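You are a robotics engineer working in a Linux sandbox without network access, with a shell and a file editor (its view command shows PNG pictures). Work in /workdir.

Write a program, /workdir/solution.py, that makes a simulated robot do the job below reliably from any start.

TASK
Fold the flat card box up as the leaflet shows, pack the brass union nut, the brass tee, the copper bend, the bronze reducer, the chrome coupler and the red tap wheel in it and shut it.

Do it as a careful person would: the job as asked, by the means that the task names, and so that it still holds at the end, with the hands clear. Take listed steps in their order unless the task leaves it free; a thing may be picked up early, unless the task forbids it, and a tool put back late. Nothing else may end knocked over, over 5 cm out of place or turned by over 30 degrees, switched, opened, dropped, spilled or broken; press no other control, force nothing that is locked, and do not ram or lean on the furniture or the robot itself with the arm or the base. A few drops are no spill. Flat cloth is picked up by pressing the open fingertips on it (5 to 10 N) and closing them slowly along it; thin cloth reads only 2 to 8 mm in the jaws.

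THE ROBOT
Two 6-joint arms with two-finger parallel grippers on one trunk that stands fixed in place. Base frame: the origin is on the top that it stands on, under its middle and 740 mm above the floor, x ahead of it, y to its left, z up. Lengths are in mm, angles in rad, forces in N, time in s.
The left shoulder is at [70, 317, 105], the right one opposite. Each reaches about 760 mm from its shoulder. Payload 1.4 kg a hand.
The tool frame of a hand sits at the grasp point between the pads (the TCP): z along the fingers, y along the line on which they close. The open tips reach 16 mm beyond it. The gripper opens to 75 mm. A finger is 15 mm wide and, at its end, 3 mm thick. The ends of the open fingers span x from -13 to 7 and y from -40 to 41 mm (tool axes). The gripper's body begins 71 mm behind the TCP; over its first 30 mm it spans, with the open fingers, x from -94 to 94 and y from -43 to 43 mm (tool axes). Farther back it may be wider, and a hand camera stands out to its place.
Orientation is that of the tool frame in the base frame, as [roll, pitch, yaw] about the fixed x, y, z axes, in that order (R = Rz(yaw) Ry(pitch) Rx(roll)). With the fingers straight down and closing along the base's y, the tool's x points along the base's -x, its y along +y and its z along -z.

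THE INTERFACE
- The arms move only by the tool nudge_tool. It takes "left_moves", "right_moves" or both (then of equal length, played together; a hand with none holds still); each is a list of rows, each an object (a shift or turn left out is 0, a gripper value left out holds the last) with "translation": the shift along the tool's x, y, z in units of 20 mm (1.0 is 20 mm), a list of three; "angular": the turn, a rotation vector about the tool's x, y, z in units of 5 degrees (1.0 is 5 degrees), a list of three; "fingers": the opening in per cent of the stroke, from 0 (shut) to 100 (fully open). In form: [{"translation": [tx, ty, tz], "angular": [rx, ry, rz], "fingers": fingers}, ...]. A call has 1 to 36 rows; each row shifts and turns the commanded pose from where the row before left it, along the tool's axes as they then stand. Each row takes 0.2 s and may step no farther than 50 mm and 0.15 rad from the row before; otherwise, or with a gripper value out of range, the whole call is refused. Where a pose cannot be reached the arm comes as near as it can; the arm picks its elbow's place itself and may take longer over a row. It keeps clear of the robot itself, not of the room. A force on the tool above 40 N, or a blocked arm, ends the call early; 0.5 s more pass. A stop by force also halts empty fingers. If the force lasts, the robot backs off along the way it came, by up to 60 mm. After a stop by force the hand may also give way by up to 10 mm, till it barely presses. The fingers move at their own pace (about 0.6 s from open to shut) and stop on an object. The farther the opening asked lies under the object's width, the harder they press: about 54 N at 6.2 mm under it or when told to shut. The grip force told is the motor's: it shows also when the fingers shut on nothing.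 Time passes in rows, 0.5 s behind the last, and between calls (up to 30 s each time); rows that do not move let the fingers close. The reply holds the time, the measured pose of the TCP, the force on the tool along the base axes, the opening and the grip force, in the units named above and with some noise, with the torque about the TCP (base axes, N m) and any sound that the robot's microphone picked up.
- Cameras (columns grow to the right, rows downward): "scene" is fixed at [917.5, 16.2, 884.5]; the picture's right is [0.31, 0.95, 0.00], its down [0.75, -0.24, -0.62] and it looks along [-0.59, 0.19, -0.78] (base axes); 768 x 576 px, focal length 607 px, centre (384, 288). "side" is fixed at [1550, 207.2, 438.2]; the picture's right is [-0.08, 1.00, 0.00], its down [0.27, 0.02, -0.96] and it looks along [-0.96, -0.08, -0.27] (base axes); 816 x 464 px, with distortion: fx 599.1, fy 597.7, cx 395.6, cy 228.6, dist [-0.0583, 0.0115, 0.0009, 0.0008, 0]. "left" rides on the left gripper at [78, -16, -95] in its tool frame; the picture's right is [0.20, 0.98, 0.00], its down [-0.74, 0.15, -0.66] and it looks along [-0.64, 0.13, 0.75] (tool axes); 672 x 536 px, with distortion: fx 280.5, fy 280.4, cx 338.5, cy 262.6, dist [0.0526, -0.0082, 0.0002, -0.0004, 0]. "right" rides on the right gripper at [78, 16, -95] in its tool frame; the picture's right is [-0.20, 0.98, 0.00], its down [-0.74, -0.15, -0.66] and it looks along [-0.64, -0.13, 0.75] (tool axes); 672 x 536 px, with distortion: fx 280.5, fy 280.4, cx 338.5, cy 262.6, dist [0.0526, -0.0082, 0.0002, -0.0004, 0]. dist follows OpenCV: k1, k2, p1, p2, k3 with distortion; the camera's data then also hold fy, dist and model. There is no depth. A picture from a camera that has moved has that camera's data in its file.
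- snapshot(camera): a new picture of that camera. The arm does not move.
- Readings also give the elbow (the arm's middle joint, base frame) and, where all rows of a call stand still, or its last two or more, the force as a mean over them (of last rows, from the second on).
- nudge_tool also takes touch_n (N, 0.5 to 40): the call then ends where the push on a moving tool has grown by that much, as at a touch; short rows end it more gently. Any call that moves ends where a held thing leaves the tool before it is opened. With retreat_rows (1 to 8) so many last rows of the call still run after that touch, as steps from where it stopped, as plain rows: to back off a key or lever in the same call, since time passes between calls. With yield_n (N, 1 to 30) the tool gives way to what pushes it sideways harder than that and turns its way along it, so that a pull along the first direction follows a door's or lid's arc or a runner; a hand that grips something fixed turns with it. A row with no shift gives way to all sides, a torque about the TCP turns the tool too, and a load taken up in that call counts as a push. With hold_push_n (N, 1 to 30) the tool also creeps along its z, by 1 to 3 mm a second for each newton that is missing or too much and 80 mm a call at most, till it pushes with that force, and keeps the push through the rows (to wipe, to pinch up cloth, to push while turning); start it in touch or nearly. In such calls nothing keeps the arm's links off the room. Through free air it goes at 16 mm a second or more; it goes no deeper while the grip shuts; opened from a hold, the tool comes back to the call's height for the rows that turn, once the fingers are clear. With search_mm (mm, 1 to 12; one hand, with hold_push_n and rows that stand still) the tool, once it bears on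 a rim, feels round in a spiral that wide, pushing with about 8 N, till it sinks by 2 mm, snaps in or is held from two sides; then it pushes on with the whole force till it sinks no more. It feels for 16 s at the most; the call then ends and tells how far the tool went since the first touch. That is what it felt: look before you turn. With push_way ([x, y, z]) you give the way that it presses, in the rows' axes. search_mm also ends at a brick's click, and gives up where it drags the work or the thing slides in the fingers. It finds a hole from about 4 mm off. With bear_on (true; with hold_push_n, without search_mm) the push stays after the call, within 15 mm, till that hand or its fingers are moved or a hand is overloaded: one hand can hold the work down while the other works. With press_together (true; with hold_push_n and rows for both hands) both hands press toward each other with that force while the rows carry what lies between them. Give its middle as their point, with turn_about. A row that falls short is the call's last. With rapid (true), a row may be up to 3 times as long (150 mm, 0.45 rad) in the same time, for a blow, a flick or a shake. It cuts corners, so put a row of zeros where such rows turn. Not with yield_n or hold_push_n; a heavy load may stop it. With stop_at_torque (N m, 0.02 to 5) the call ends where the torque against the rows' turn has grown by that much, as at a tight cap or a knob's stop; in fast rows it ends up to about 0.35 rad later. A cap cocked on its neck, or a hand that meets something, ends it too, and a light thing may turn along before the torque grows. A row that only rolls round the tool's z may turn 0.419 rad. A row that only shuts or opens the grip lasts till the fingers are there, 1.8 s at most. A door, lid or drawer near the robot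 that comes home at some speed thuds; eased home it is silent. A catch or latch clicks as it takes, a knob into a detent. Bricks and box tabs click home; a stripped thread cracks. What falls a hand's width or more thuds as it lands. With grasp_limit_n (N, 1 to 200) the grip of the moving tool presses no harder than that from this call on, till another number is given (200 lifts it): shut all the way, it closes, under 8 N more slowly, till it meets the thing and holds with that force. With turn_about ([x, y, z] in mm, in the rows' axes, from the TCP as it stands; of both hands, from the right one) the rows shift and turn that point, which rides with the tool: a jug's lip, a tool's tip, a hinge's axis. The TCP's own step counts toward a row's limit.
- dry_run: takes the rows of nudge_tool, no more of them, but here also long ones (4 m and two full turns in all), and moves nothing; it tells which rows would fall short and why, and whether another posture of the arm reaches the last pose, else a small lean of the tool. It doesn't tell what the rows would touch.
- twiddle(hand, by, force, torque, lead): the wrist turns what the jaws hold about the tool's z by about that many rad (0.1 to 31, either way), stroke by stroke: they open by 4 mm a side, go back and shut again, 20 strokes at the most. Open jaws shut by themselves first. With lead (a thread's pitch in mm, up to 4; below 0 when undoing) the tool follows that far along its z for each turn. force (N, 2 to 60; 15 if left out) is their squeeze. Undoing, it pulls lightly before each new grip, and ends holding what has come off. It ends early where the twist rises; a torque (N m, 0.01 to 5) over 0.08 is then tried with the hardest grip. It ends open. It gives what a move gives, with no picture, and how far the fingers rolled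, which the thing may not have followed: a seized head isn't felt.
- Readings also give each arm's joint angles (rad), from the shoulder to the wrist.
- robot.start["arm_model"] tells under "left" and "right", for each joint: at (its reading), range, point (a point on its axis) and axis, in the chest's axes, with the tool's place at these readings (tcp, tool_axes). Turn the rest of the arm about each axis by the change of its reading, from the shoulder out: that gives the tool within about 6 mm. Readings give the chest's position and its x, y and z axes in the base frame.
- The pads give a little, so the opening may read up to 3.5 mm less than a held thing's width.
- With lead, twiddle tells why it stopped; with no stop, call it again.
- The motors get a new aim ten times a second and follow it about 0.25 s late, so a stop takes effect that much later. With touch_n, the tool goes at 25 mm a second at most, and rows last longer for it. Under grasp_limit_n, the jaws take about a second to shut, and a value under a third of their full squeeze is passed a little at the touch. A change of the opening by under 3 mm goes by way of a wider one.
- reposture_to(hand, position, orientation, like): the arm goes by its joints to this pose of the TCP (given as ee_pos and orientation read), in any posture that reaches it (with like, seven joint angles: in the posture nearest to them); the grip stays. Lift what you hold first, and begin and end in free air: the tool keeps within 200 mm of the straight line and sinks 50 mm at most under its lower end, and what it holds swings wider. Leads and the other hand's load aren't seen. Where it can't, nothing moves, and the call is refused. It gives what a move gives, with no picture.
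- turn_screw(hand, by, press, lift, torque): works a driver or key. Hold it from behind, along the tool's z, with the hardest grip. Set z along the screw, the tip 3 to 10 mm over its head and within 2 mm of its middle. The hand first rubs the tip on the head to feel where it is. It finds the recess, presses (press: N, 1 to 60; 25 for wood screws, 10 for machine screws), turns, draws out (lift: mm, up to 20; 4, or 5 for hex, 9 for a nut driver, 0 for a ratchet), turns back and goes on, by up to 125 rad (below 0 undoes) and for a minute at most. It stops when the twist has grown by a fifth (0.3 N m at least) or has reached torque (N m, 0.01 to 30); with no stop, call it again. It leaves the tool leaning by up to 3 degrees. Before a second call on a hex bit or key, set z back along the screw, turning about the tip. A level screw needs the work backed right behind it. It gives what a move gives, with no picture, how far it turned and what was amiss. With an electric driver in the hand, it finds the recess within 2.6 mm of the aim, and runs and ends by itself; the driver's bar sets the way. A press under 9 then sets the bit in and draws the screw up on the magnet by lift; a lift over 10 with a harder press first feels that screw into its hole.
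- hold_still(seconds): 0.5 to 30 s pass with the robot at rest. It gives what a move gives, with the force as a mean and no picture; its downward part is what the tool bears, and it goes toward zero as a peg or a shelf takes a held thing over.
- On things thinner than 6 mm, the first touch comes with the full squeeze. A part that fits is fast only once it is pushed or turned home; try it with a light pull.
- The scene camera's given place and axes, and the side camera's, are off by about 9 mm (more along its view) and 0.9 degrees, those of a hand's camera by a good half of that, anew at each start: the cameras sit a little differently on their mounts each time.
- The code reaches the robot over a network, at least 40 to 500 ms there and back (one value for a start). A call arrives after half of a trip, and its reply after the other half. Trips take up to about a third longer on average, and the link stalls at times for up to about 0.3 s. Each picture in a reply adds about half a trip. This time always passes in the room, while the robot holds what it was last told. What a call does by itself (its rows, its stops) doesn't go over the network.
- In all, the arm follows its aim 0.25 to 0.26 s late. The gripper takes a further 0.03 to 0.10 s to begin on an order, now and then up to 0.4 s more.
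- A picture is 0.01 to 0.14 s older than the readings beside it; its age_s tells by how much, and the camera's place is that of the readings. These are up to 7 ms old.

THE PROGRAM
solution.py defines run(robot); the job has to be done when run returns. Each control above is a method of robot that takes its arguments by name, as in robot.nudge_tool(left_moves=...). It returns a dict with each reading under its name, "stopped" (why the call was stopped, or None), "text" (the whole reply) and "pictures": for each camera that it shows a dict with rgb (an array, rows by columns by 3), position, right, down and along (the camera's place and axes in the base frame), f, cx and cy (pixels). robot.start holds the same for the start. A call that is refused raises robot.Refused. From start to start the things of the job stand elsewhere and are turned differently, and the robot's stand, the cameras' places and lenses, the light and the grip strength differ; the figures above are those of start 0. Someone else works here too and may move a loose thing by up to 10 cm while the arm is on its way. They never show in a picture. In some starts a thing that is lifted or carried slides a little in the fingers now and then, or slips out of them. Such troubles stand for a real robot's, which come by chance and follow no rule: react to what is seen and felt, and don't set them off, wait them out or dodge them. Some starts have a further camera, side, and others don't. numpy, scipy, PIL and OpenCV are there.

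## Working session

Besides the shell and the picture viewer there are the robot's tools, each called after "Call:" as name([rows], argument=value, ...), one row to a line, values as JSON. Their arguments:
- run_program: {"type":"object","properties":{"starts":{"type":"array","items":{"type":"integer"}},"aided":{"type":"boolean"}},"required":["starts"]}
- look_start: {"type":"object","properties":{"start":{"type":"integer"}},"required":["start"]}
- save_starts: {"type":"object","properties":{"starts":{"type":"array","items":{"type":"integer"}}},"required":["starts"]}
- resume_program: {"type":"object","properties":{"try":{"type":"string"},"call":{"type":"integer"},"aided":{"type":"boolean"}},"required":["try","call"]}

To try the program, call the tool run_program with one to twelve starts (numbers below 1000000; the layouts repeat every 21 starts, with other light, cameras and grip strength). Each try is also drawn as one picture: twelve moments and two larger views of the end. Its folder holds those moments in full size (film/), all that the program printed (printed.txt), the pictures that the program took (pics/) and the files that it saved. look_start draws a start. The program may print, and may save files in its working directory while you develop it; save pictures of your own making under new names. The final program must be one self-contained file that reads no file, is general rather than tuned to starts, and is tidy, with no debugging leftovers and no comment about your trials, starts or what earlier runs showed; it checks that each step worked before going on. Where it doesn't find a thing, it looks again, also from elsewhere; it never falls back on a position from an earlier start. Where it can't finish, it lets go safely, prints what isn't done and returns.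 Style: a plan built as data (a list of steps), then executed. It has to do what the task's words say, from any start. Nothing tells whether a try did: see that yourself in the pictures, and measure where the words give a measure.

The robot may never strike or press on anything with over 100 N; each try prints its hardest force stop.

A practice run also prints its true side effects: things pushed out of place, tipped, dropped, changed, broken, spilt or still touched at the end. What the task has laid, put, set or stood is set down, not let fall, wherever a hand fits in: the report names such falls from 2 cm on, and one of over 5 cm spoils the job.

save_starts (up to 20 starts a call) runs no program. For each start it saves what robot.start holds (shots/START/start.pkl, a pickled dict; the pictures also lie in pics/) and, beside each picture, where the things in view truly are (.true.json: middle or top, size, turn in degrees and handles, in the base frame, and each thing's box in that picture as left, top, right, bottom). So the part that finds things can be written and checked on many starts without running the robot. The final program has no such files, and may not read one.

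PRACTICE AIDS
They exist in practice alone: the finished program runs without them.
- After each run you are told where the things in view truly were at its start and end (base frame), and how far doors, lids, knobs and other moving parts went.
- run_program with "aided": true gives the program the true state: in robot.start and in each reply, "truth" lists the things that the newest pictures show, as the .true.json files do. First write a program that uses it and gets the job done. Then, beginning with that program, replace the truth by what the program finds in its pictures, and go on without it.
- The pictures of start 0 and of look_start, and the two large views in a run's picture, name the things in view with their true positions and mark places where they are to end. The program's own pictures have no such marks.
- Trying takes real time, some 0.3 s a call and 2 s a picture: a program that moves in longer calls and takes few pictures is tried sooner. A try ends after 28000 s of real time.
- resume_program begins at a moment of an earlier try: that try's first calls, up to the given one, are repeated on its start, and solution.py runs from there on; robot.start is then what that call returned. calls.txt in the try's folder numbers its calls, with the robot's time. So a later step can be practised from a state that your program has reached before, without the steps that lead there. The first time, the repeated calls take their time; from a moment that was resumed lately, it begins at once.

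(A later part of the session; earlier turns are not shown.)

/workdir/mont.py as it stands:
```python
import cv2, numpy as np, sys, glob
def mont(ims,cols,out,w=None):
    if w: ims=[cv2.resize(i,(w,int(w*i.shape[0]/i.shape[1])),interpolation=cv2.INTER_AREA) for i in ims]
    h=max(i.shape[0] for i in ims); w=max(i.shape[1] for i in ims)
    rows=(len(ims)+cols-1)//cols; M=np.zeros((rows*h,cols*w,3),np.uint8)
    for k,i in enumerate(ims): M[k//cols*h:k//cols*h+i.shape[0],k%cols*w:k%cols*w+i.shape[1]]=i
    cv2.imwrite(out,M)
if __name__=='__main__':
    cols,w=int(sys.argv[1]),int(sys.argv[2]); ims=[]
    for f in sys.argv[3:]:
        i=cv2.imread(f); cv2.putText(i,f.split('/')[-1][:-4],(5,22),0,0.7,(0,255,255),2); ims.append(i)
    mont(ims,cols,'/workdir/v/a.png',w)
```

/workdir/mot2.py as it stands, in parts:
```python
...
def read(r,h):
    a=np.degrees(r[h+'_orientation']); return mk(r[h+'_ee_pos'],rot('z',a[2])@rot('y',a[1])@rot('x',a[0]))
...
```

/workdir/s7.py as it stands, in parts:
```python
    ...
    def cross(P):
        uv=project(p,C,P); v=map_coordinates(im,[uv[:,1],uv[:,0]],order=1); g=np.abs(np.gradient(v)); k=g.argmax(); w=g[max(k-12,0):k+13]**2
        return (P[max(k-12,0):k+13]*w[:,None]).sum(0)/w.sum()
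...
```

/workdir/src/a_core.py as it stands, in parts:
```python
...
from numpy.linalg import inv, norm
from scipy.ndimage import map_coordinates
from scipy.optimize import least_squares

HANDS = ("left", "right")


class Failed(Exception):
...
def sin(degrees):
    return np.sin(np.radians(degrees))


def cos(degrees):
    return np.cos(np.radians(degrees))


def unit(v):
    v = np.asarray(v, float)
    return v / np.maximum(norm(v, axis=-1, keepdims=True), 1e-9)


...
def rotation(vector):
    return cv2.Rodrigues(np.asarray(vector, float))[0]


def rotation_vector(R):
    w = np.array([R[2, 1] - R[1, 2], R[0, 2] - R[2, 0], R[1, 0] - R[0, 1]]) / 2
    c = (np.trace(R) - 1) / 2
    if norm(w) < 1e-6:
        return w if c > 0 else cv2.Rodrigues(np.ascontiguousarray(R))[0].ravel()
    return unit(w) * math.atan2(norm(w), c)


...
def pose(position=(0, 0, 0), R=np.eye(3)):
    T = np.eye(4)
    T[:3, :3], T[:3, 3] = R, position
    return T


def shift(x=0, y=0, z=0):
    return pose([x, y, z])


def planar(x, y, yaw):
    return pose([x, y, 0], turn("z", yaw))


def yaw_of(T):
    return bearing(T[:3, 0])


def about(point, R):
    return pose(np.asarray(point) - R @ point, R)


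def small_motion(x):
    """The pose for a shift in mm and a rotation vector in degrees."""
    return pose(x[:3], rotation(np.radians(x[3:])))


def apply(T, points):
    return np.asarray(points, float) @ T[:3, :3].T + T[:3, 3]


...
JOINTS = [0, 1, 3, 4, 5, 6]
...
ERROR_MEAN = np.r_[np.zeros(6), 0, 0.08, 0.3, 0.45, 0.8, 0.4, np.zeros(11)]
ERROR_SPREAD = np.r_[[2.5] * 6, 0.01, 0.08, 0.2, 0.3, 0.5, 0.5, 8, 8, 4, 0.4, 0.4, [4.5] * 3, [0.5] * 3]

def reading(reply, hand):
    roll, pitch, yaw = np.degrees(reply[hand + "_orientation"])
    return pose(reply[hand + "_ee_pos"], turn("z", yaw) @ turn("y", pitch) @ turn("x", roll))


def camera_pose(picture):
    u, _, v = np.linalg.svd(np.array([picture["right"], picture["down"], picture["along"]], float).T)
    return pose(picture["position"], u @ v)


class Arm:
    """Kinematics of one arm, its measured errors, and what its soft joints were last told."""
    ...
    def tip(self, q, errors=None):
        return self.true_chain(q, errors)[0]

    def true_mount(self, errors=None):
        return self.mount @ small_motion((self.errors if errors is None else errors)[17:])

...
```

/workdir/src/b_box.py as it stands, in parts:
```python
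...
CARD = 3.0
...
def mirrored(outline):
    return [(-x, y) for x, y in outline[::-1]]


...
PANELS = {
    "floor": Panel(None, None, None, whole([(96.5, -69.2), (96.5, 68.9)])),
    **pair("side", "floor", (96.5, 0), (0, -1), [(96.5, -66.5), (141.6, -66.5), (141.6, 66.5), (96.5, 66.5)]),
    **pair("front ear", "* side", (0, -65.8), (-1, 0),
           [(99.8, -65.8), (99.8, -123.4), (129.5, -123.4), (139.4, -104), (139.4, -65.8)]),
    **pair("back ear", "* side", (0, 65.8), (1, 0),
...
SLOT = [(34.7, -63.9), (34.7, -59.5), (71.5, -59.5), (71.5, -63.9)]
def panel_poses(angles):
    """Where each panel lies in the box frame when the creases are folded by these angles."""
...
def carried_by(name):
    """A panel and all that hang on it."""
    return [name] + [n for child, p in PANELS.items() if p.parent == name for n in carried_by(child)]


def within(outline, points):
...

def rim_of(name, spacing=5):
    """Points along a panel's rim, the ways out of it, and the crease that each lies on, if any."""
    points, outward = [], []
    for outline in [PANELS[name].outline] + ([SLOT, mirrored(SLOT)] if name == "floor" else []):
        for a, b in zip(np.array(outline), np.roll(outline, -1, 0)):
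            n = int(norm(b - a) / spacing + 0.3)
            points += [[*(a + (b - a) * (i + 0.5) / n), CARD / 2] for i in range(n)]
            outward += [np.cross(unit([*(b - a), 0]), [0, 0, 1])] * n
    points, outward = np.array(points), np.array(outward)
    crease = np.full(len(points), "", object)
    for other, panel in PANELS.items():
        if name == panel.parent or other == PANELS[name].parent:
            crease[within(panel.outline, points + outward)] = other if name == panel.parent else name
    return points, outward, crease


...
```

View /workdir/v/a.png

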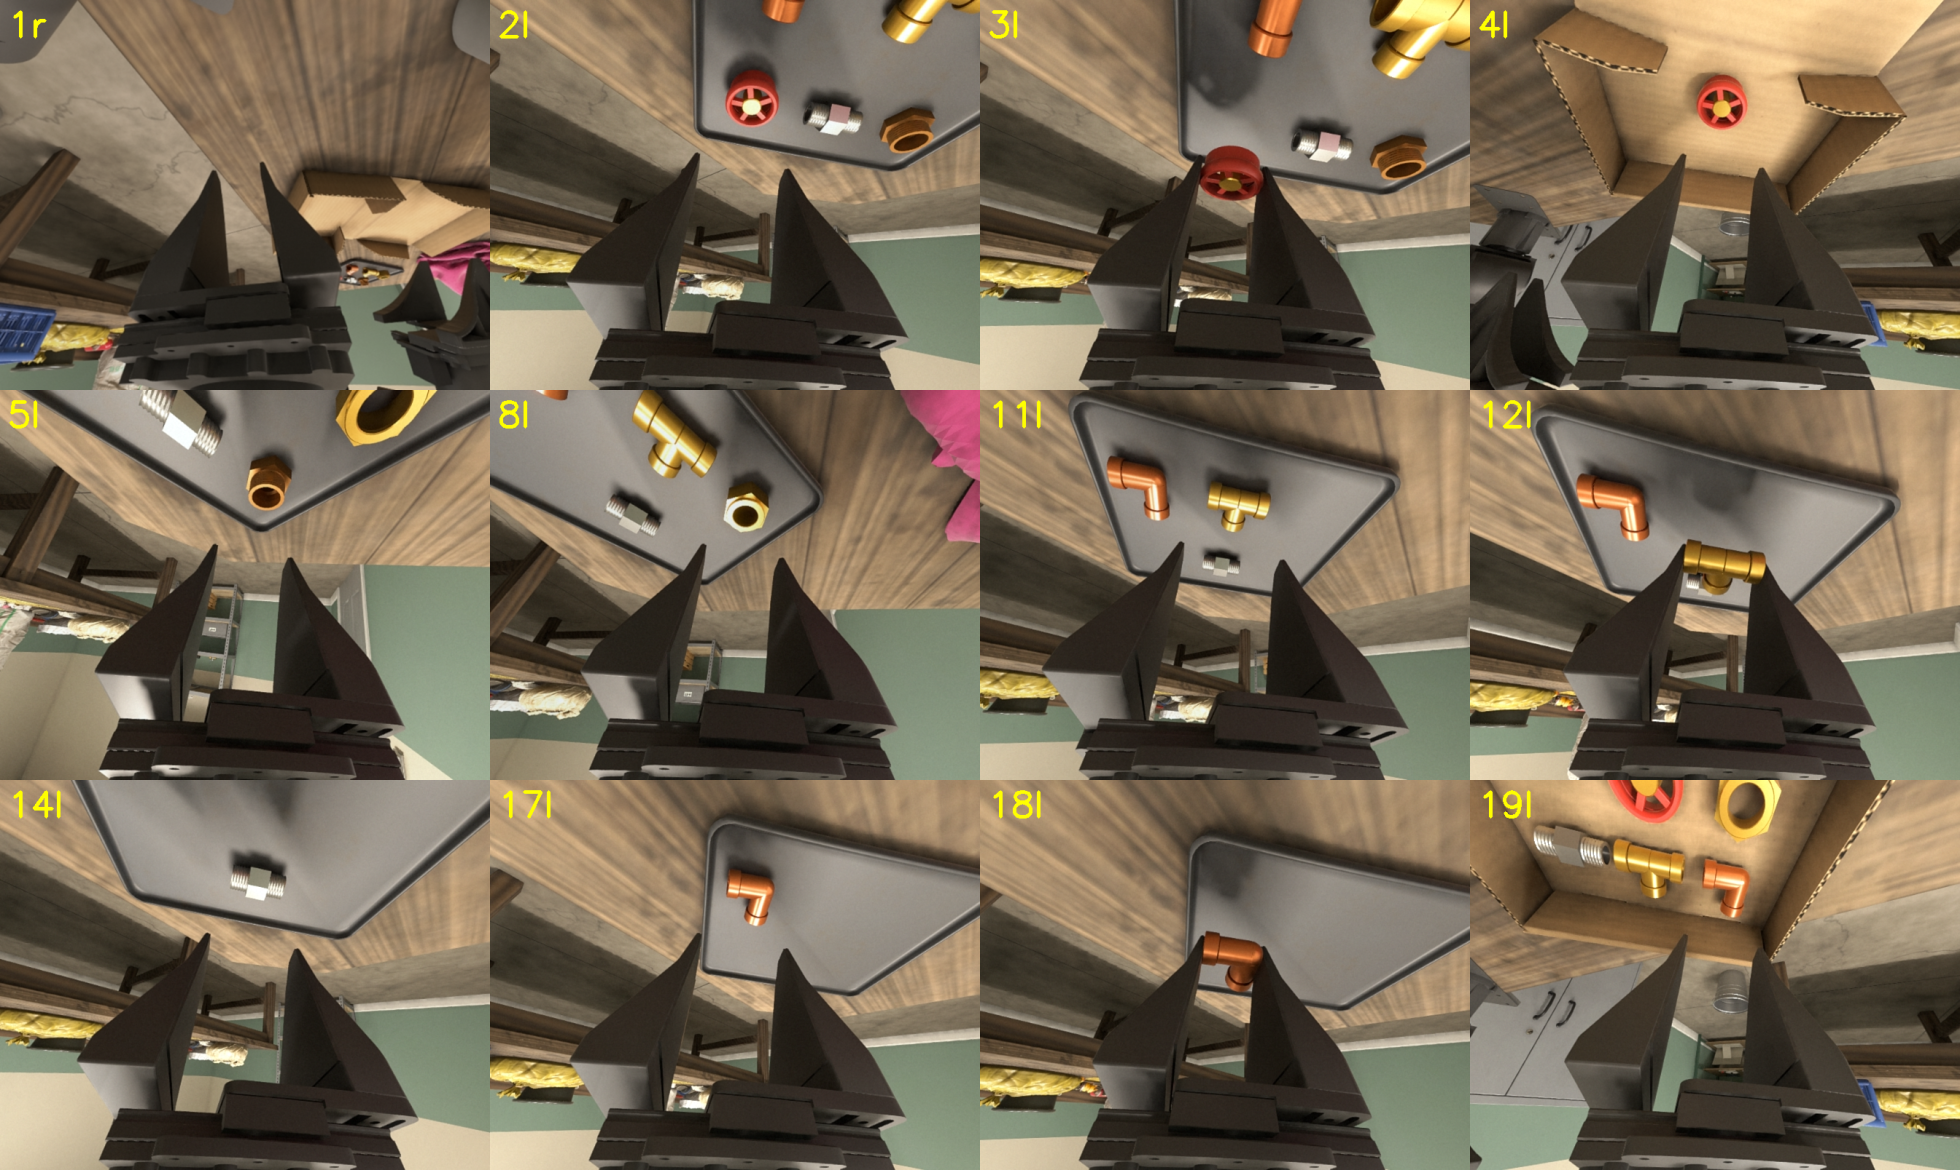

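```bash
cd /workdir; python3 - <<'E'
s=open('src/b_box.py').read()
i=s.index('def rim_of')
s=s[:i]+'''def rim_of(name, spacing=4):
    """Points along a panel's rim, the way along it with the card on the left, and the crease each lies on."""
    points, along = [], []
    for outline in [PANELS[name].outline] + ([SLOT, mirrored(SLOT)] if name == "floor" else []):
        for a, b in zip(np.array(outline), np.roll(outline, -1, 0)):
            n = int(norm(b - a) / spacing + 0.3)
            points += [[*(a + (b - a) * (i + 0.5) / n), CARD / 2] for i in range(n)]
            along += [unit([*(b - a), 0])] * n
    points, along = np.array(points), np.array(along)
    crease = np.full(len(points), "", object)
    for other, panel in PANELS.items():
        if name == panel.parent or other == PANELS[name].parent:
            crease[within(panel.outline, points + np.cross(along, UP))] = other if name == panel.parent else name
    return points, along, crease


RIMS = {name: rim_of(name) for name in PANELS}


def behind_card(points, eye, poses):
    """Which points the panels at these poses hide from the eye."""
    hidden = np.zeros(len(points), bool)
    for name, T in poses.items():
        local = apply(inv(T), np.vstack([eye, points])) - [0, 0, CARD / 2]
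        a, b = local[0], local[1:]
        beyond = np.flatnonzero(b[:, 2] * np.sign(a[2]) < -0.5)
        crossing = a + (b[beyond] - a) * (a[2] / (a[2] - b[beyond, 2:]))
        hidden[beyond] |= within(PANELS[name].outline, crossing)
    return hidden


def visible_edges(view, frame, angles, panels=PANELS):
    """Those panels' edges that the view shows: points, ways along them, and which lie level on top."""
    poses, eye = panel_poses(angles), apply(inv(frame), view.pose[:3, 3])
    found = []
    for name in panels:
        points, along, crease = RIMS[name]
        T = poses[name]
        face = apply(T, points + UP * math.copysign(CARD / 2, apply(inv(T), eye)[2] - CARD / 2))
        keep = np.array([not c or abs(angles.get(c, 0)) > 35 for c in crease])
        keep &= ~behind_card(face, eye, {n: P for n, P in poses.items() if n != name})
        found.append((face[keep], along[keep] @ T[:3, :3].T, (crease[keep] == "") & (T[2, 2] > 0.95)))
    points, along, level = (np.concatenate(part) for part in zip(*found))
    keep = view.shows(apply(frame, points))
    return points[keep], along[keep], level[keep]
'''
open('src/b_box.py','w').write(s)
s=open('src/a_core.py').read()
s=s.replace('HANDS = ("left", "right")\n','HANDS = ("left", "right")\nUP = np.array([0, 0, 1.0])\n')
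open('src/a_core.py','w').write(s.rstrip()+'\n')
E
cat > src/c_sight.py <<'E'
# ---------------------------------------------------------------- seeing the box

class View:
    """A picture, the pose of its camera, and balls that cover the robot at that moment."""

    def __init__(self, picture, camera, balls):
        self.pose, self.balls = camera, balls
        self.rgb = np.asarray(picture["rgb"], np.float32)
        self.focal = np.array([picture["f"], picture.get("fy", picture["f"])])
        self.centre = np.array([picture["cx"], picture["cy"]])
        self.lens = picture.get("dist", np.zeros(5))
        self.cardness = np.log(np.maximum(self.rgb @ np.float32([0.5, 0.5, -0.5]), 0) + 20)
        self.slopes = {}

    def pixels(self, points, camera=None):
        camera = self.pose if camera is None else camera
        c = (points - camera[:3, 3]) @ camera[:3, :3]
        depth = np.maximum(c[..., 2], 1e-3)
        x, y = c[..., 0] / depth, c[..., 1] / depth
        k1, k2, p1, p2, k3 = self.lens
        r = np.minimum(x * x + y * y, 3)
        k = 1 + r * (k1 + r * (k2 + r * k3))
        bent = [x * k + 2 * p1 * x * y + p2 * (r + 2 * x * x), y * k + 2 * p2 * x * y + p1 * (r + 2 * y * y)]
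        return np.stack(bent, -1) * self.focal + self.centre

    def shows(self, points):
        pixels = self.pixels(points)
        framed = ((pixels > 3) & (pixels < np.array(self.rgb.shape[1::-1]) - 4)).all(-1)
        rays, centres = points - self.pose[:3, 3], self.balls[:, :3] - self.pose[:3, 3]
        length = norm(rays, axis=-1, keepdims=True)
        onward = (rays / length) @ centres.T
        nearest = np.clip(onward, 0, length)
        miss = (centres ** 2).sum(1) - 2 * nearest * onward + nearest ** 2
        return framed & (miss > self.balls[:, 3] ** 2).all(-1)

    def slope(self, blur):
        """The gradient of cardness, scaled so that a step reads alike at every blur."""
        if blur not in self.slopes:
            smooth = cv2.GaussianBlur(self.cardness, (0, 0), blur)
            self.slopes[blur] = np.dstack(np.gradient(smooth)[::-1]) * np.float32(2.5 * math.hypot(blur, 1))
        return self.slopes[blur]

    def edge_response(self, points, along, level, tolerance):
        """From -1 to 1: how well the picture shows an edge within so many mm of each point."""
        scale = self.focal[0] / np.median(norm(points[0] - self.pose[:3, 3], axis=-1))
        at = self.pixels(points)
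        way = unit(self.pixels(points + along) - at)
        g = sample(self.slope(2 ** max(round(math.log2(tolerance * scale)), 0)), at)
        inward = g[..., 0] * way[..., 1] - g[..., 1] * way[..., 0]
        return (np.where(level, inward, abs(inward)) - abs((g * way).sum(-1))) / (norm(g, axis=-1) + 0.2)


def sample(image, pixels):
    return cv2.remap(image, pixels.astype(np.float32), None, cv2.INTER_LINEAR)


def grid(*axes):
    return np.stack(np.meshgrid(*axes, indexing="ij"), -1).reshape(-1, len(axes))


def placed(points, moves):
    """The points once for each move (x, y, yaw)."""
    c, s = cos(moves[:, 2:]), sin(moves[:, 2:])
    x, y, z = points.T
    return np.stack([c * x - s * y + moves[:, :1], s * x + c * y + moves[:, 1:2], z + 0 * c], -1)


def find_box(views, frame, angles, reach, twist, panels=PANELS):
    """The box frame near the given one that fits the views best, and how well it fits (0 to 1)."""
    step, quality = max(reach / 8, 2.0), 0
    while step > 0.3:
        turns = max(math.ceil(twist / step * 3), 1)
        shifts = np.arange(-reach, reach + 0.01, step)
        moves = grid(shifts, shifts, np.linspace(-twist, twist, 2 * turns + 1))
        score, count = np.zeros(len(moves)), 0
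        for view in views:
            points, along, level = visible_edges(view, frame, angles, panels)
            if len(points) < 20:
                continue
            every = slice(None, None, max(int(step / 3), 1))
            points, along, level = points[every], along[every], level[every]
            count += len(points)
            for i in range(0, len(moves), 2000):
                part = moves[i:i + 2000]
                score[i:i + 2000] += view.edge_response(
                    apply(frame, placed(points, part)), placed(along, part * [0, 0, 1]) @ frame[:3, :3].T,
                    level, step * 0.6).sum(1)
        if not count:
            return frame, 0
        frame, quality = frame @ planar(*moves[score.argmax()]), score.max() / count
        reach, twist, step = step * 1.5, step / 2, step / 2
    return frame, quality


def find_angle(views, frame, angles, name, low, high):
    """The angle of a crease that fits the views best, and how well it fits (0 to 1)."""
    trials, scores, counts = np.arange(low, high + 0.1, 2.0), [], []
    for angle in trials:
        response = []
        for view in views:
            points, along, level = visible_edges(view, frame, {**angles, name: angle}, carried_by(name))
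            if len(points):
                near = apply(frame, points + 1.2 * np.vstack([np.eye(3), -np.eye(3)])[:, None])
                response += [*view.edge_response(near, along @ frame[:3, :3].T, level, 0.7).max(0)]
        scores.append(np.sum(response))
        counts.append(len(response))
    scores, counts = np.array(scores), np.array(counts)
    usual = np.median(scores / np.maximum(counts, 1))
    best = np.argmax((scores - usual * counts) / np.sqrt(counts + 10))
    return trials[best], scores[best] / (counts[best] + 5)


def find_camera(view, frame):
    """Where the camera stood, seen from the flat blank; None if too little of it shows."""
    frame = find_box([view], frame, {}, 32, 10)[0]
    points, along, _ = visible_edges(view, frame, {})
    camera = inv(frame) @ view.pose
    if len(points) < 80:
        return None
    brightness = cv2.GaussianBlur(np.log(view.rgb[..., :2].mean(2) + 25), (0, 0), 0.7)
    for reach in (20, 12, 7, 4, 3):
        at = view.pixels(points, camera)
        outward = unit(view.pixels(points + along, camera) - at)[:, ::-1] * [-1, 1]
        offsets = np.arange(-reach - 1, reach + 1.1, 0.5)
        profile = sample(brightness if reach < 5 else view.cardness, at[:, None] + outward[:, None] * offsets[:, None])
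        profile = np.exp(profile - np.median(profile, 1, keepdims=True))
        fall = profile[:, :-2] - profile[:, 2:]
        k = fall[:, 1:-1].argmax(1) + 1
        a, b, c = (fall[np.arange(len(k)), k + i] for i in (-1, 0, 1))
        edge = at + outward * (offsets[k + 1] + np.clip((a - c) / (a - 2 * b + c - 1e-9) / 4, -0.5, 0.5))[:, None]

        def misses(x):
            return ((view.pixels(points, camera @ small_motion(x)) - edge) * outward).sum(1)[b > 0.06]

        x = least_squares(lambda x: np.r_[misses(x), x * 0.03], np.zeros(6), loss="cauchy", f_scale=reach / 6).x
        fitting = (abs(misses(x)) < 1).sum()
        camera = camera @ small_motion(x)
    return camera if fitting > max(60, 0.55 * len(points)) else None


FINGERTIPS = np.array([(6, -39.5, 0), (6, 39.5, 0)])


def find_fingertips(arm, views):
    """The pixels of the two open fingertips, which stay grey while the background changes."""
    warmth = np.max([cv2.GaussianBlur(v.rgb[..., 0] - v.rgb[..., 2], (0, 0), 0.8) for v in views], 0)
    tips = []
    for x, y in views[0].pixels(FINGERTIPS, arm.mount).astype(int):
        window = warmth[y - 45:y + 45, x - 45:x + 45]
        threshold = (np.median(window[:15]) + np.percentile(window[-15:], 10)) / 2
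        _, labels, stats, _ = cv2.connectedComponentsWithStats((window < threshold).astype(np.uint8))
        finger = 1 + stats[1:, cv2.CC_STAT_AREA].argmax()
        top = stats[finger, cv2.CC_STAT_TOP]
        tips.append([x - 45 + np.nonzero(labels[top:top + 2] == finger)[1].mean(), y - 45.5 + top])
    return np.array(tips)


Sighting = namedtuple("Sighting", "hand joints view camera placement")


def fit_arms(arms, sightings, placements):
    """Fit both arms' errors and the blank's placements; returns those and each sighting's miss."""
    views = {hand: [s.view for s in sightings if s.hand == hand] for hand in HANDS}
    tips = {hand: find_fingertips(arms[hand], views[hand]) for hand in HANDS}

    def unpack(x):
        errors = dict(zip(HANDS, ERROR_MEAN + x[:46].reshape(2, -1) * ERROR_SPREAD))
        return errors, [T @ planar(*move) for T, move in zip(placements, x[46:].reshape(-1, 3))]

    def misses(errors, frames):
        for s in sightings:
            arm, e = arms[s.hand], errors[s.hand]
            miss = inv(arm.tip(s.joints, e)) @ frames[s.placement] @ s.camera @ inv(arm.true_mount(e))
            yield np.r_[miss[:3, 3], np.degrees(rotation_vector(miss[:3, :3])) * 2.5]

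    def residuals(x):
        errors, frames = unpack(x)
        off = [views[h][0].pixels(FINGERTIPS, arms[h].true_mount(errors[h])) - tips[h] for h in HANDS]
        return np.r_[np.ravel(list(misses(errors, frames))) / 0.7, np.ravel(off) / 1.5, x[:46], x[46:] / 100]

    errors, frames = unpack(least_squares(residuals, np.zeros(46 + 3 * len(placements)), max_nfev=8).x)
    for hand in HANDS:
        arms[hand].errors = errors[hand]
    return frames, [norm(miss) for miss in misses(errors, frames)]
E
cat > build.py <<'E'
import glob
src='\n\n\n'.join(open(f).read().strip() for f in sorted(glob.glob('/workdir/src/[a-y]_*.py')))+'\n'
open('/workdir/prog.py','w').write(src)
E
python3 build.py; cat > e1.py <<'E'
from prog import *
import pickle,time
np.set_printoptions(precision=2,suppress=True,linewidth=200)
st=pickle.load(open('shots/0/start.pkl','rb'))
arms={h:Arm(h,st) for h in HANDS}
def J(r,h): return np.array(r[h+'_joint angles'])[JOINTS]
def mkview(l,arms,scene=None):
    r=l['r']; c=l['cam']
    balls=np.vstack([arms[h].balls(J(r,h),r[h+'_gripper_width'])[:-1 if h==c else None] for h in HANDS])
    T=arms[c].tip(J(r,c))@arms[c].true_mount() if c in HANDS else (camera_pose(l['pic']) if scene is None else scene)
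    return View(l['pic'],T,balls)
if __name__=='__main__':
    log=pickle.load(open('runs/003_start0/log.pkl','rb'))[:28]
    B=planar(254.6,144.3,40); S=[]
    Ts=pickle.load(open('v/Ts.pkl','rb'))
    for l,T in zip(log,Ts):
        t=time.time(); v=mkview(l,arms); c=find_camera(v,B)
        if c is None: print('none'); continue
        d=inv(T)@B@c
        print(l['cam'],'%.2fs'%(time.time()-t),d[:3,3],np.degrees(rotation_vector(d[:3,:3])),l['r'][l['cam']+'_gripper_width'],(inv(B)@arms[l['cam']].tip(J(l['r'],l['cam'])))[:3,3])
        S.append(Sighting(l['cam'],J(l['r'],l['cam']),v,c,0))
    t=time.time(); fr,miss=fit_arms(arms,S,[B]); print(time.time()-t,fr[0][:2,3],yaw_of(fr[0]),np.array(miss))
    for h in HANDS:
        print(arms[h].errors); v=[s.view for s in S if s.hand==h]; print(find_fingertips(arms[h],v),v[0].pixels(FINGERTIPS,arms[h].true_mount()))
    pickle.dump((arms,fr[0]),open('v/arms0.pkl','wb'))
E
python3 e1.py
```

```text
left 0.52s [ 0.56 -0.58 -0.15] [-0.11 -0.08 -0.05] 74.9 [ 53.49  34.2  145.5 ]
left 0.38s [ 1.14 -0.43 -0.18] [-0.08 -0.17 -0.09] 74.9 [ -5.18   9.12 138.59]
left 0.32s [-0.36 -0.66 -0.12] [-0.07  0.03  0.13] 74.9 [-48.33  33.39 102.84]
left 0.29s [ 0.27 -0.55 -0.38] [-0.16 -0.06 -0.03] 74.9 [-15.28 -76.63  85.51]
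left 0.36s [0.14 1.28 0.32] [ 0.23  0.02 -0.06] 74.9 [-16.82 -79.03  83.22]
left 0.32s [-1.07  0.16 -0.15] [0.01 0.22 0.09] 74.9 [-10.42 -78.18  83.73]
left 0.34s [ 0.69 -0.22  0.08] [-0.01 -0.14 -0.09] 74.9 [-10.01   7.68  58.33]
left 0.27s [-0.4   0.14  0.27] [0.   0.04 0.07] 74.9 [-5.31  5.78 57.62]
left 0.31s [ 0.72 -0.4  -0.07] [-0.08 -0.13 -0.04] 74.9 [-1.82 10.58 59.65]
none
left 0.26s [ 0.1  -0.45 -0.13] [-0.12 -0.01 -0.02] 74.9 [ 63.17 -23.53  38.17]
none
left 0.41s [ 0.88 -0.43 -0.22] [-0.08 -0.13 -0.07] 74.9 [ -8.11   7.03 132.37]
left 0.43s [ 0.77 -0.13 -0.25] [-0.04 -0.12 -0.05] 74.9 [ -8.74   2.47 137.48]
right 0.47s [-0.04  1.2  -0.45] [ 0.19 -0.01 -0.02] 74.9 [ -79.25 -130.24  123.94]
right 0.47s [0.57 0.68 0.79] [ 0.11 -0.14 -0.04] 74.9 [-49.66 -50.06 124.56]
right 0.45s [ 0.17  0.59 -0.08] [ 0.12 -0.03  0.01] 74.9 [-111.42  -47.1    97.14]
none
right 0.31s [0.68 0.38 0.07] [ 0.13 -0.15 -0.04] 74.9 [ -44.03 -119.56   78.2 ]
right 0.28s [ 0.36  0.   -0.37] [-0.03 -0.07 -0.05] 74.9 [ -44.82 -116.73   79.27]
none
none
right 0.41s [-0.36 -0.33  0.87] [0.04 0.09 0.09] 74.9 [-68.95 -30.93  55.57]
right 0.30s [ 0.49  0.33 -0.19] [ 0.07 -0.08 -0.06] 74.9 [-63.58 -43.15  55.05]
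none
none
none
right 0.43s [-0.23  0.21  0.11] [ 0.04  0.03 -0.01] 74.9 [-45.38 -49.29 118.3 ]
1.8486688137054443 [260.26 142.1 ] 38.9475276393328 [1.08 0.45 1.09 1.05 0.8  1.08 1.1  0.92 0.77 0.85 1.02 1.21 1.17 0.73 0.87 0.83 1.07 0.81 0.74 0.64]
[ 1.1  -0.54 -1.25 -2.71  1.71 -3.84  0.    0.04  0.34  0.55  0.87  0.41 -1.67 -3.75  1.78  0.29 -0.01 -1.73  2.64  8.82  0.38 -0.41 -0.08]
[[254.82 204.5 ]
 [432.57 235.5 ]] [[254.82 203.61]
 [432.25 235.31]]
[-0.58 -1.78  0.09 -0.23  1.59  2.23  0.    0.09  0.29  0.32  0.99  0.39  1.63  3.77  0.92  0.1  -0.05  4.38 -0.35 -4.2  -0.23  0.35  0.1 ]
[[249.  240.5]
 [408.  213.5]] [[248.13 240.57]
 [408.39 212.56]]
```

```bash
cd /workdir; cat >> e1.py <<'E'
def draw(v,frame,angles,panels=PANELS,txt=''):
    im=v.rgb[:,:,::-1].astype(np.uint8).copy()
    p,a,lv=visible_edges(v,frame,angles,panels)
    if len(p):
        r=v.edge_response(apply(frame,p)[None],a@frame[:3,:3].T,lv,.7)[0]
        for (x,y),q in zip(v.pixels(apply(frame,p)),r): cv2.circle(im,(int(round(x)),int(round(y))),2,(0,255,0) if q>.25 else (255,0,0),-1)
    cv2.putText(im,txt,(5,520),0,.8,(0,255,255),2)
    return im
E
cat > e2.py <<'E'
from e1 import *
from mont import mont
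arms,B=pickle.load(open('v/arms0.pkl','rb'))
log=pickle.load(open('runs/003_start0/log.pkl','rb'))[:28]
ims=[]
for i in (0,9,11,14,17,20,21,24,25):
    v=mkview(log[i],arms); f,q=find_box([v],B,{},8,3); print(i,(inv(B)@f)[:2,3],yaw_of(inv(B)@f),q,len(visible_edges(v,f,{})[0]))
    ims.append(draw(v,B,{},txt=str(i)))
mont(ims,3,'v/a.png')
E
python3 e2.py
```

```text
0 [-0.5 -0.5] 2.5941288309445833e-15 0.6436041697074022 289
9 [0.52 1.02] 0.5333333333333404 0.6191331326658878 118
11 [0.5  0.51] 0.10000000000000472 0.6632436960038924 157
14 [-0.5 -1. ] 2.5941288309445833e-15 0.5646628826546644 345
17 [ 0.5 -1. ] 2.5941288309445833e-15 0.5654529852209143 277
20 [-0.5  1. ] 0.16666666666666916 0.6300635627520484 280
21 [ 0.99 -1.5 ] -0.6666666666666714 0.6165582858156883 174
24 [-3.  -0.5] 0.16666666666666738 0.5497448902140822 213
25 [-1.    0.01] -0.4333333333333345 0.5718259676031501 212
```

View /workdir/v/a.png

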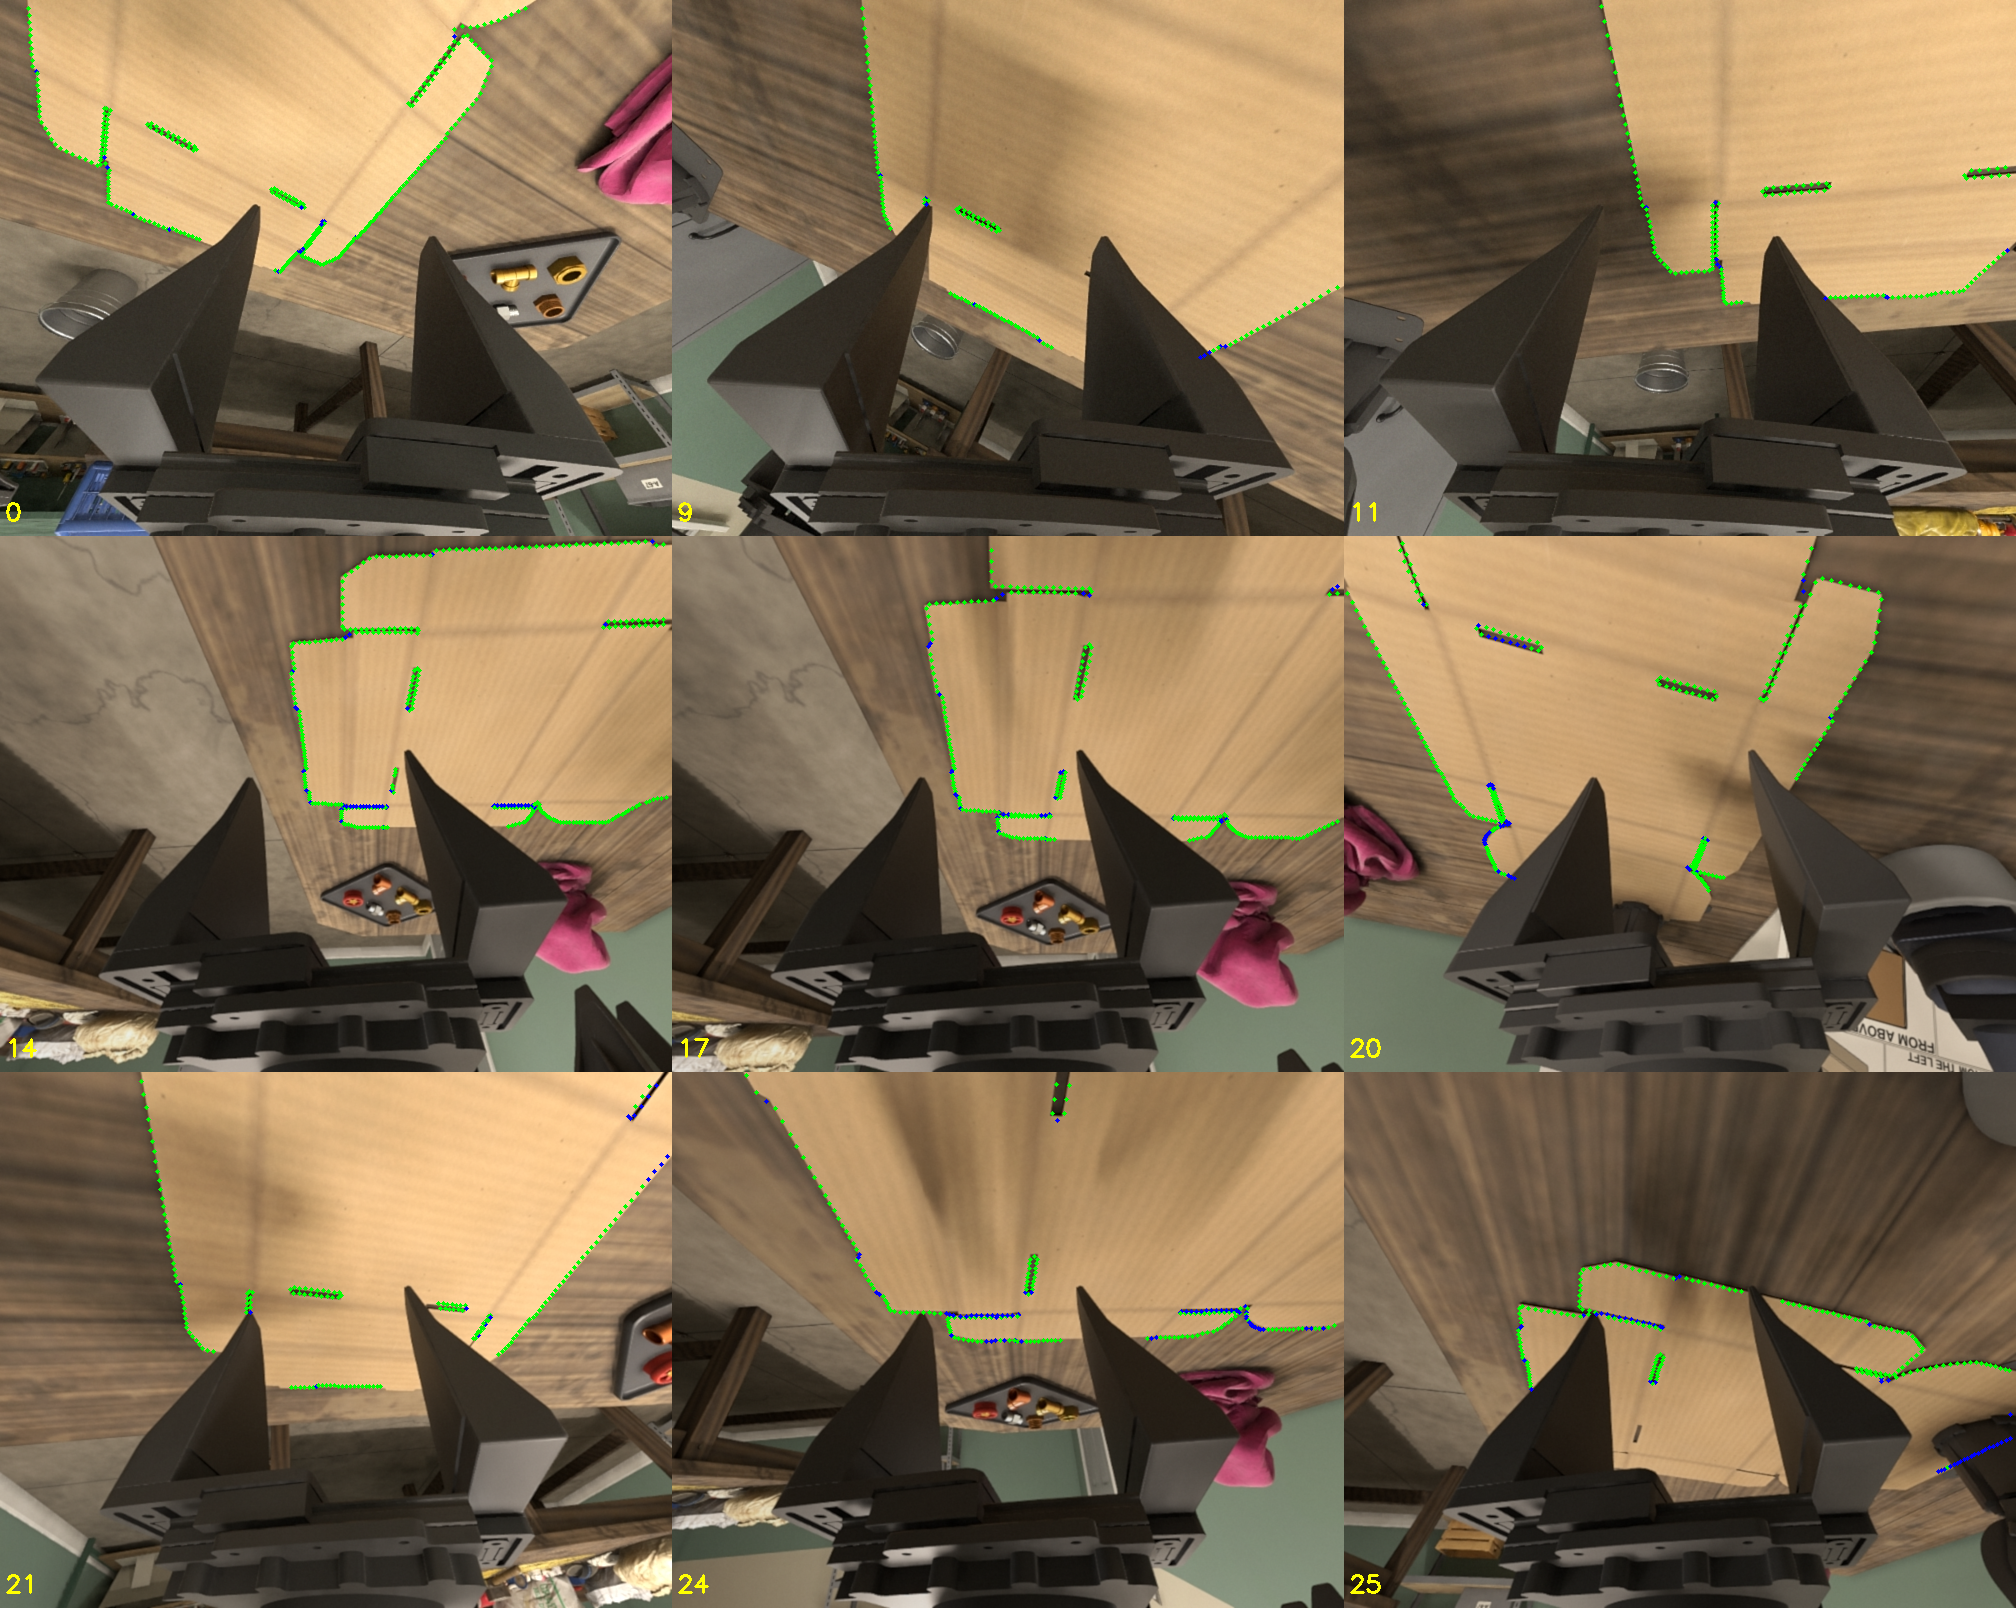

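```bash
cd /workdir; python3 - <<'E'
s=open('src/c_sight.py').read()
i=s.index('def find_camera'); j=s.index('FINGERTIPS =')
s=s[:i]+'''def find_camera(view, frame):
    """Where the camera stood, seen from the flat blank; None if too little of the blank shows."""
    brightness = cv2.GaussianBlur(np.log(view.rgb[..., :2].mean(2) + 25), (0, 0), 0.7)
    frame = find_box([view], frame, {}, 48, 10, finest=6)[0]
    points, along, _ = visible_edges(view, frame, {})
    camera = inv(frame) @ view.pose
    if len(points) < 80:
        return None
    for reach in (24, 18, 12, 8, 5, 3, 3):
        at = view.pixels(points, camera)
        outward = unit(view.pixels(points + along, camera) - at)[:, ::-1] * [-1, 1]
        offsets = np.arange(-reach - 1, reach + 1.1, 0.5)
        profile = np.exp(sample(brightness, at[:, None] + outward[:, None] * offsets[:, None]))
        fall = (profile[:, :-2] - profile[:, 2:]) / (profile.max(1, keepdims=True) + 1)
        k = (fall * (1 - 0.6 * (offsets[1:-1] / reach) ** 2))[:, 1:-1].argmax(1) + 1
        a, b, c = (fall[np.arange(len(k)), k + i] for i in (-1, 0, 1))
        edge = at + outward * (offsets[k + 1] + np.clip((a - c) / (a - 2 * b + c - 1e-9) / 4, -0.5, 0.5))[:, None]

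        def misses(x):
            return ((view.pixels(points, camera @ small_motion(x)) - edge) * outward).sum(1)[b > 0.05]

        def residuals(x):
            return np.r_[misses(x), np.repeat(x, 5) * reach / 100]

        x = least_squares(residuals, np.zeros(6), loss="cauchy", f_scale=reach / 6).x
        fitting = (abs(misses(x)) < 1).sum()
        camera = camera @ small_motion(x)
    return camera if fitting > max(60, 0.6 * len(points)) else None


'''+s[j:]
s=s.replace("def find_box(views, frame, angles, reach, twist, panels=PANELS):","def find_box(views, frame, angles, reach, twist, panels=PANELS, finest=0.4):").replace("while step > 0.3:","while step >= finest:")
open('src/c_sight.py','w').write(s)
s=open('src/a_core.py').read()
s=s.replace("[4.5] * 3, [0.5] * 3]","3, 3, 6, [0.5] * 3]")
open('src/a_core.py','w').write(s)
E
python3 build.py; cat > e2.py <<'E'
from e1 import *
A,B=pickle.load(open('v/arms0.pkl','rb'))
log=pickle.load(open('runs/003_start0/log.pkl','rb'))[:28]
rs=np.random.RandomState(0)
for i,l in enumerate(log):
    v=mkview(l,arms); T=mkview(l,A).pose; o=[]
    for k in range(4):
        c=find_camera(v,B@planar(*rs.uniform(-20,20,2),rs.uniform(-2,2)))
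        o.append(-1 if c is None else norm((B@c)[:3,3]-T[:3,3]))
    print(i,np.array(o),end='; ' if i%4<3 else '\n')
E
python3 e2.py
```

```text
0 [1.15 1.13 1.15 1.17]; 1 [0.6  0.49 0.6  0.54]; 2 [0.86 1.08 0.88 1.23]; 3 [1.   1.07 1.   1.1 ]
4 [0.98 1.3  1.31 1.02]; 5 [1.05 1.19 1.06 1.01]; 6 [ 1.31 -1.   -1.    1.53]; 7 [1.04 1.03 0.99 1.01]
8 [-1.    0.9   0.73  0.79]; 9 [ 0.68  0.76 -1.    0.67]; 10 [0.51 0.45 0.46 0.49]; 11 [1.1  1.05 1.03 1.07]
12 [1.19 1.15 1.13 1.12]; 13 [0.76 0.74 0.78 0.73]; 14 [1.14 1.38 1.03 1.11]; 15 [-1.   -1.   -1.    5.23]
16 [0.46 0.5  0.57 0.68]; 17 [1.36 1.27 1.81 1.18]; 18 [0.21 0.23 0.12 0.19]; 19 [0.69 0.54 0.57 0.64]
20 [-1 -1 -1 -1]; 21 [-1 -1 -1 -1]; 22 [ 0.79 -1.   -1.    0.78]; 23 [ 0.51 -1.   -1.    0.74]
24 [20.32 20.26 20.26 -1.  ]; 25 [-1.    1.97  2.19 -1.  ]; 26 [-1 -1 -1 -1]; 27 [-1.    0.55  0.56  0.6 ]
```

```bash
cd /workdir; python3 - <<'E'
s=open('src/c_sight.py').read()
i=s.index('def find_camera'); j=s.index('FINGERTIPS =')
s=s[:i]+'''def rough_camera(view, frame):
    """Where the camera stood, seen from the flat blank, by ever narrower rounds of random trials."""
    eye = apply(inv(frame), view.pose[:3, 3])
    points, along, level = (part[::2] for part in visible_edges(view, frame, {}))
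    random, mean, spread = np.random.default_rng(0), np.zeros(6), np.diag([15, 15, 6, 2.5, 2.5, 3.0]) ** 2
    for tolerance in np.geomspace(9, 1.2, 12):
        moves = random.multivariate_normal(mean, spread, 1200)
        turns = Rotation.from_rotvec(moves[:, 3:], degrees=True).as_matrix().transpose(0, 2, 1)
        moved = (points - eye) @ turns + eye + moves[:, None, :3]
        score = view.edge_response(apply(frame, moved), along @ turns @ frame[:3, :3].T, level, tolerance).mean(1)
        best = moves[np.argsort(-score)[:50]]
        mean, spread = best.mean(0), np.cov(best.T) * 1.5
    return inv(frame @ shift(*mean[:3]) @ about(eye, rotation(np.radians(mean[3:])))) @ view.pose


def find_camera(view, frame):
    """As rough_camera, but to a fraction of a pixel; None if the blank does not show as it should."""
    if len(visible_edges(view, frame, {})[0]) < 80:
        return None
    camera = rough_camera(view, frame)
    points, along, _ = visible_edges(view, view.pose @ inv(camera), {})
    brightness = cv2.GaussianBlur(view.rgb[..., :2].mean(2) + 25, (0, 0), 0.7)
    for reach in (6, 4, 3, 3):
        at = view.pixels(points, camera)
        outward = unit(view.pixels(points + along, camera) - at)[:, ::-1] * [-1, 1]
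        offsets = np.arange(-reach - 1, reach + 1.1, 0.5)
        profile = sample(brightness, at[:, None] + outward[:, None] * offsets[:, None])
        fall = (profile[:, :-2] - profile[:, 2:]) / (profile.max(1, keepdims=True) + 1)
        k = fall[:, 1:-1].argmax(1) + 1
        a, b, c = (fall[np.arange(len(k)), k + i] for i in (-1, 0, 1))
        edge = at + outward * (offsets[k + 1] + np.clip((a - c) / (a - 2 * b + c - 1e-9) / 4, -0.5, 0.5))[:, None]

        def misses(x):
            return ((view.pixels(points, camera @ small_motion(x)) - edge) * outward).sum(1)[b > 0.05]

        x = least_squares(lambda x: np.r_[misses(x), x * 0.05], np.zeros(6), loss="cauchy", f_scale=reach / 6).x
        fitting = (abs(misses(x)) < 1).sum()
        camera = camera @ small_motion(x)
    return camera if fitting > max(60, 0.6 * len(points)) else None


'''+s[j:]
open('src/c_sight.py','w').write(s)
s=open('src/a_core.py').read()
s=s.replace("from scipy.ndimage import map_coordinates\nfrom scipy.optimize import least_squares\n","from scipy.optimize import least_squares\nfrom scipy.spatial.transform import Rotation\n")
open('src/a_core.py','w').write(s)
E
python3 build.py; time python3 e2.py
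```

```text
0 [1.16 1.21 1.15 1.18]; 1 [0.57 0.6  0.57 0.58]; 2 [1.34 1.34 1.35 1.37]; 3 [0.92 0.96 0.98 0.99]
4 [1.31 1.33 1.31 1.31]; 5 [1.   1.   0.98 0.99]; 6 [ 1.31 -1.   -1.   -1.  ]; 7 [-1.    0.81  0.8   0.81]
8 [-1.    1.1   1.12  1.09]; 9 [0.82 0.88 0.84 0.92]; 10 [0.44 0.43 0.45 0.44]; 11 [1.02 1.07 1.11 1.1 ]
12 [1.04 1.04 1.05 1.04]; 13 [0.34 0.32 0.32 0.31]; 14 [1.29 1.25 1.29 1.29]; 15 [1.   0.94 0.98 0.96]
16 [0.68 0.71 0.64 0.63]; 17 [1.75 1.77 1.79 1.73]; 18 [0.8  0.79 0.76 0.43]; 19 [0.49 0.52 0.52 0.48]
20 [0.63 0.68 0.68 0.63]; 21 [1.17 1.16 1.15 1.13]; 22 [0.61 0.61 0.61 0.59]; 23 [0.36 0.32 0.35 0.42]
24 [1.52 1.51 1.49 1.5 ]; 25 [2.33 2.3  2.33 2.2 ]; 26 [2.05 2.08 2.07 2.12]; 27 [0.39 0.37 0.38 0.36]
real	0m40.382s
user	0m36.680s
sys	0m4.473s
```

```bash
cd /workdir; cat > e3.py <<'E'
from e1 import *
from mont import mont
import sys
arms,B0=pickle.load(open('v/arms0.pkl','rb'))
G=B0@inv(planar(254.6,144.3,40))
NM={'right lid wing':'right wing','left lid wing':'left wing','lid flap':'flap'}
def tru(l,ang):
    T={t['name']:t for t in l['truth'] or []}; now={}
    for n,t in T.items():
        if n.startswith('flat card box ') and 'now' in t: now[NM.get(n[14:],n[14:])]=t['now']
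    ang.update(now); b=T.get('flat card box')
    return now,(G@planar(*b['centre'][:2],b['yaw']) if b else None),(b or {}).get('tilt')
if __name__=='__main__':
    L=pickle.load(open(f'runs/{sys.argv[1]}_start0/log.pkl','rb')); ang={'left side':80,'right side':80}; ims=[]
    rs=np.random.RandomState(0)
    for i,l in enumerate(L):
        now,F,tilt=tru(l,ang)
        if F is None or l['cam']=='scene' or tilt: continue
        if i not in map(int,sys.argv[2].split(',')): continue
        v=mkview(l,arms); t=time.time()
        drift=inv(reading(l['r'],l['cam'])@TIP@arms[l['cam']].mount)@camera_pose(l['pic'])
        noisy={k:a+rs.uniform(-6,6)*(abs(a)>3) for k,a in ang.items()}
        f,q=find_box([v],F@planar(*rs.uniform(-12,12,2),rs.uniform(-4,4)),noisy,16,6); d=inv(F)@f
        o=[]
        for k,a in now.items():
            if abs(a)>3:
                e,qq=find_angle([v],f,noisy,k,max(a-45,-10),a+35); o.append('%s %.0f/%.0f(%.2f)'%(''.join(w[0] for w in k.split()),e,a,qq))
        print(i,l['cam'][0],'dr%.1f'%norm(drift[:3,3]),d[:2,3].round(1),'%.1f q%.2f'%(yaw_of(d),q),' '.join(o),'%.1fs'%(time.time()-t))
        ims.append(draw(v,f,ang,txt=str(i)))
    mont(ims,4,'v/a.png',500)
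E
python3 e3.py 034 0,3,6,7,11,14,15,19,20,25,31,32,34,39,44,46
```

```text
0 l dr0.5 [2.4 2.9] 0.3 q0.38 ls 83/80(0.32) rs 76/79(0.45) 0.6s
3 l dr0.9 [2.5 3.4] 0.4 q0.43 ls 81/80(0.41) rbe 103/98(0.47) rs 64/65(0.51) 0.7s
6 l dr0.7 [3.8 3.2] 0.6 q0.28 ls 85/80(0.29) rfe 79/80(0.43) rs 79/74(0.45) 0.5s
7 l dr0.9 [0.7 3.7] 1.2 q0.30 ls 91/80(0.24) rs 80/79(0.55) rbe 133/98(0.03) rfe 77/80(0.60) 0.6s
11 r dr0.8 [-0.   1.3] 0.1 q0.36 lbe 98/99(0.38) rbe 97/98(0.31) rs 82/79(0.39) ls 66/65(0.40) rfe 35/80(0.00) 0.6s
14 r dr0.4 [ 1.9 -0. ] 0.5 q0.28 lfe 83/80(0.46) rbe 53/98(0.00) rs 86/79(0.46) ls 68/73(0.41) lbe 54/99(0.00) rfe 77/80(0.49) 0.6s
15 r dr0.5 [2.8 0.5] -0.6 q0.29 ls 74/79(0.38) rbe 133/98(0.07) rs 82/79(0.41) lbe 100/99(0.34) rfe 77/80(0.54) lfe 83/80(0.49) 0.8s
19 r dr0.9 [ 0.1 -5.3] 2.8 q0.19 rbe 53/98(0.00) lbe 130/98(0.12) rs 82/77(0.34) fw 51/48(0.37) ls 74/77(0.28) 0.9s
20 r dr0.7 [-0.6  3.1] 0.6 q0.38 rbe 99/98(0.31) lbe 54/98(0.00) fw 49/48(0.60) lfe 81/80(0.48) 0.7s
25 r dr0.5 [-0.8  2.1] 0.6 q0.27 wt 53/52(0.42) lfe 81/80(0.33) rbe 99/98(0.44) lbe 98/98(0.34) fw 40/42(0.39) 0.8s
31 r dr0.5 [-0.8 -1.6] 0.7 q0.21 wt 89/80(0.42) iw 98/99(0.43) fw 94/89(0.34) lfe 89/90(0.27) rbe 91/98(0.20) lbe 98/98(0.28) 0.8s
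32 r dr0.4 [-1.5  7.7] -0.5 q0.21 wt 91/82(0.30) iw 114/97(0.27) fw 80/89(0.31) lfe 83/90(0.23) rbe 109/98(0.32) lbe 106/98(0.16) 0.7s
39 l dr0.7 [5.9 0.7] 1.0 q0.26 iw 113/98(0.46) fw 89/90(0.46) wt 62/82(0.53) lfe 45/90(0.00) rfe 65/90(0.46) ls 44/89(0.00) 0.8s
```

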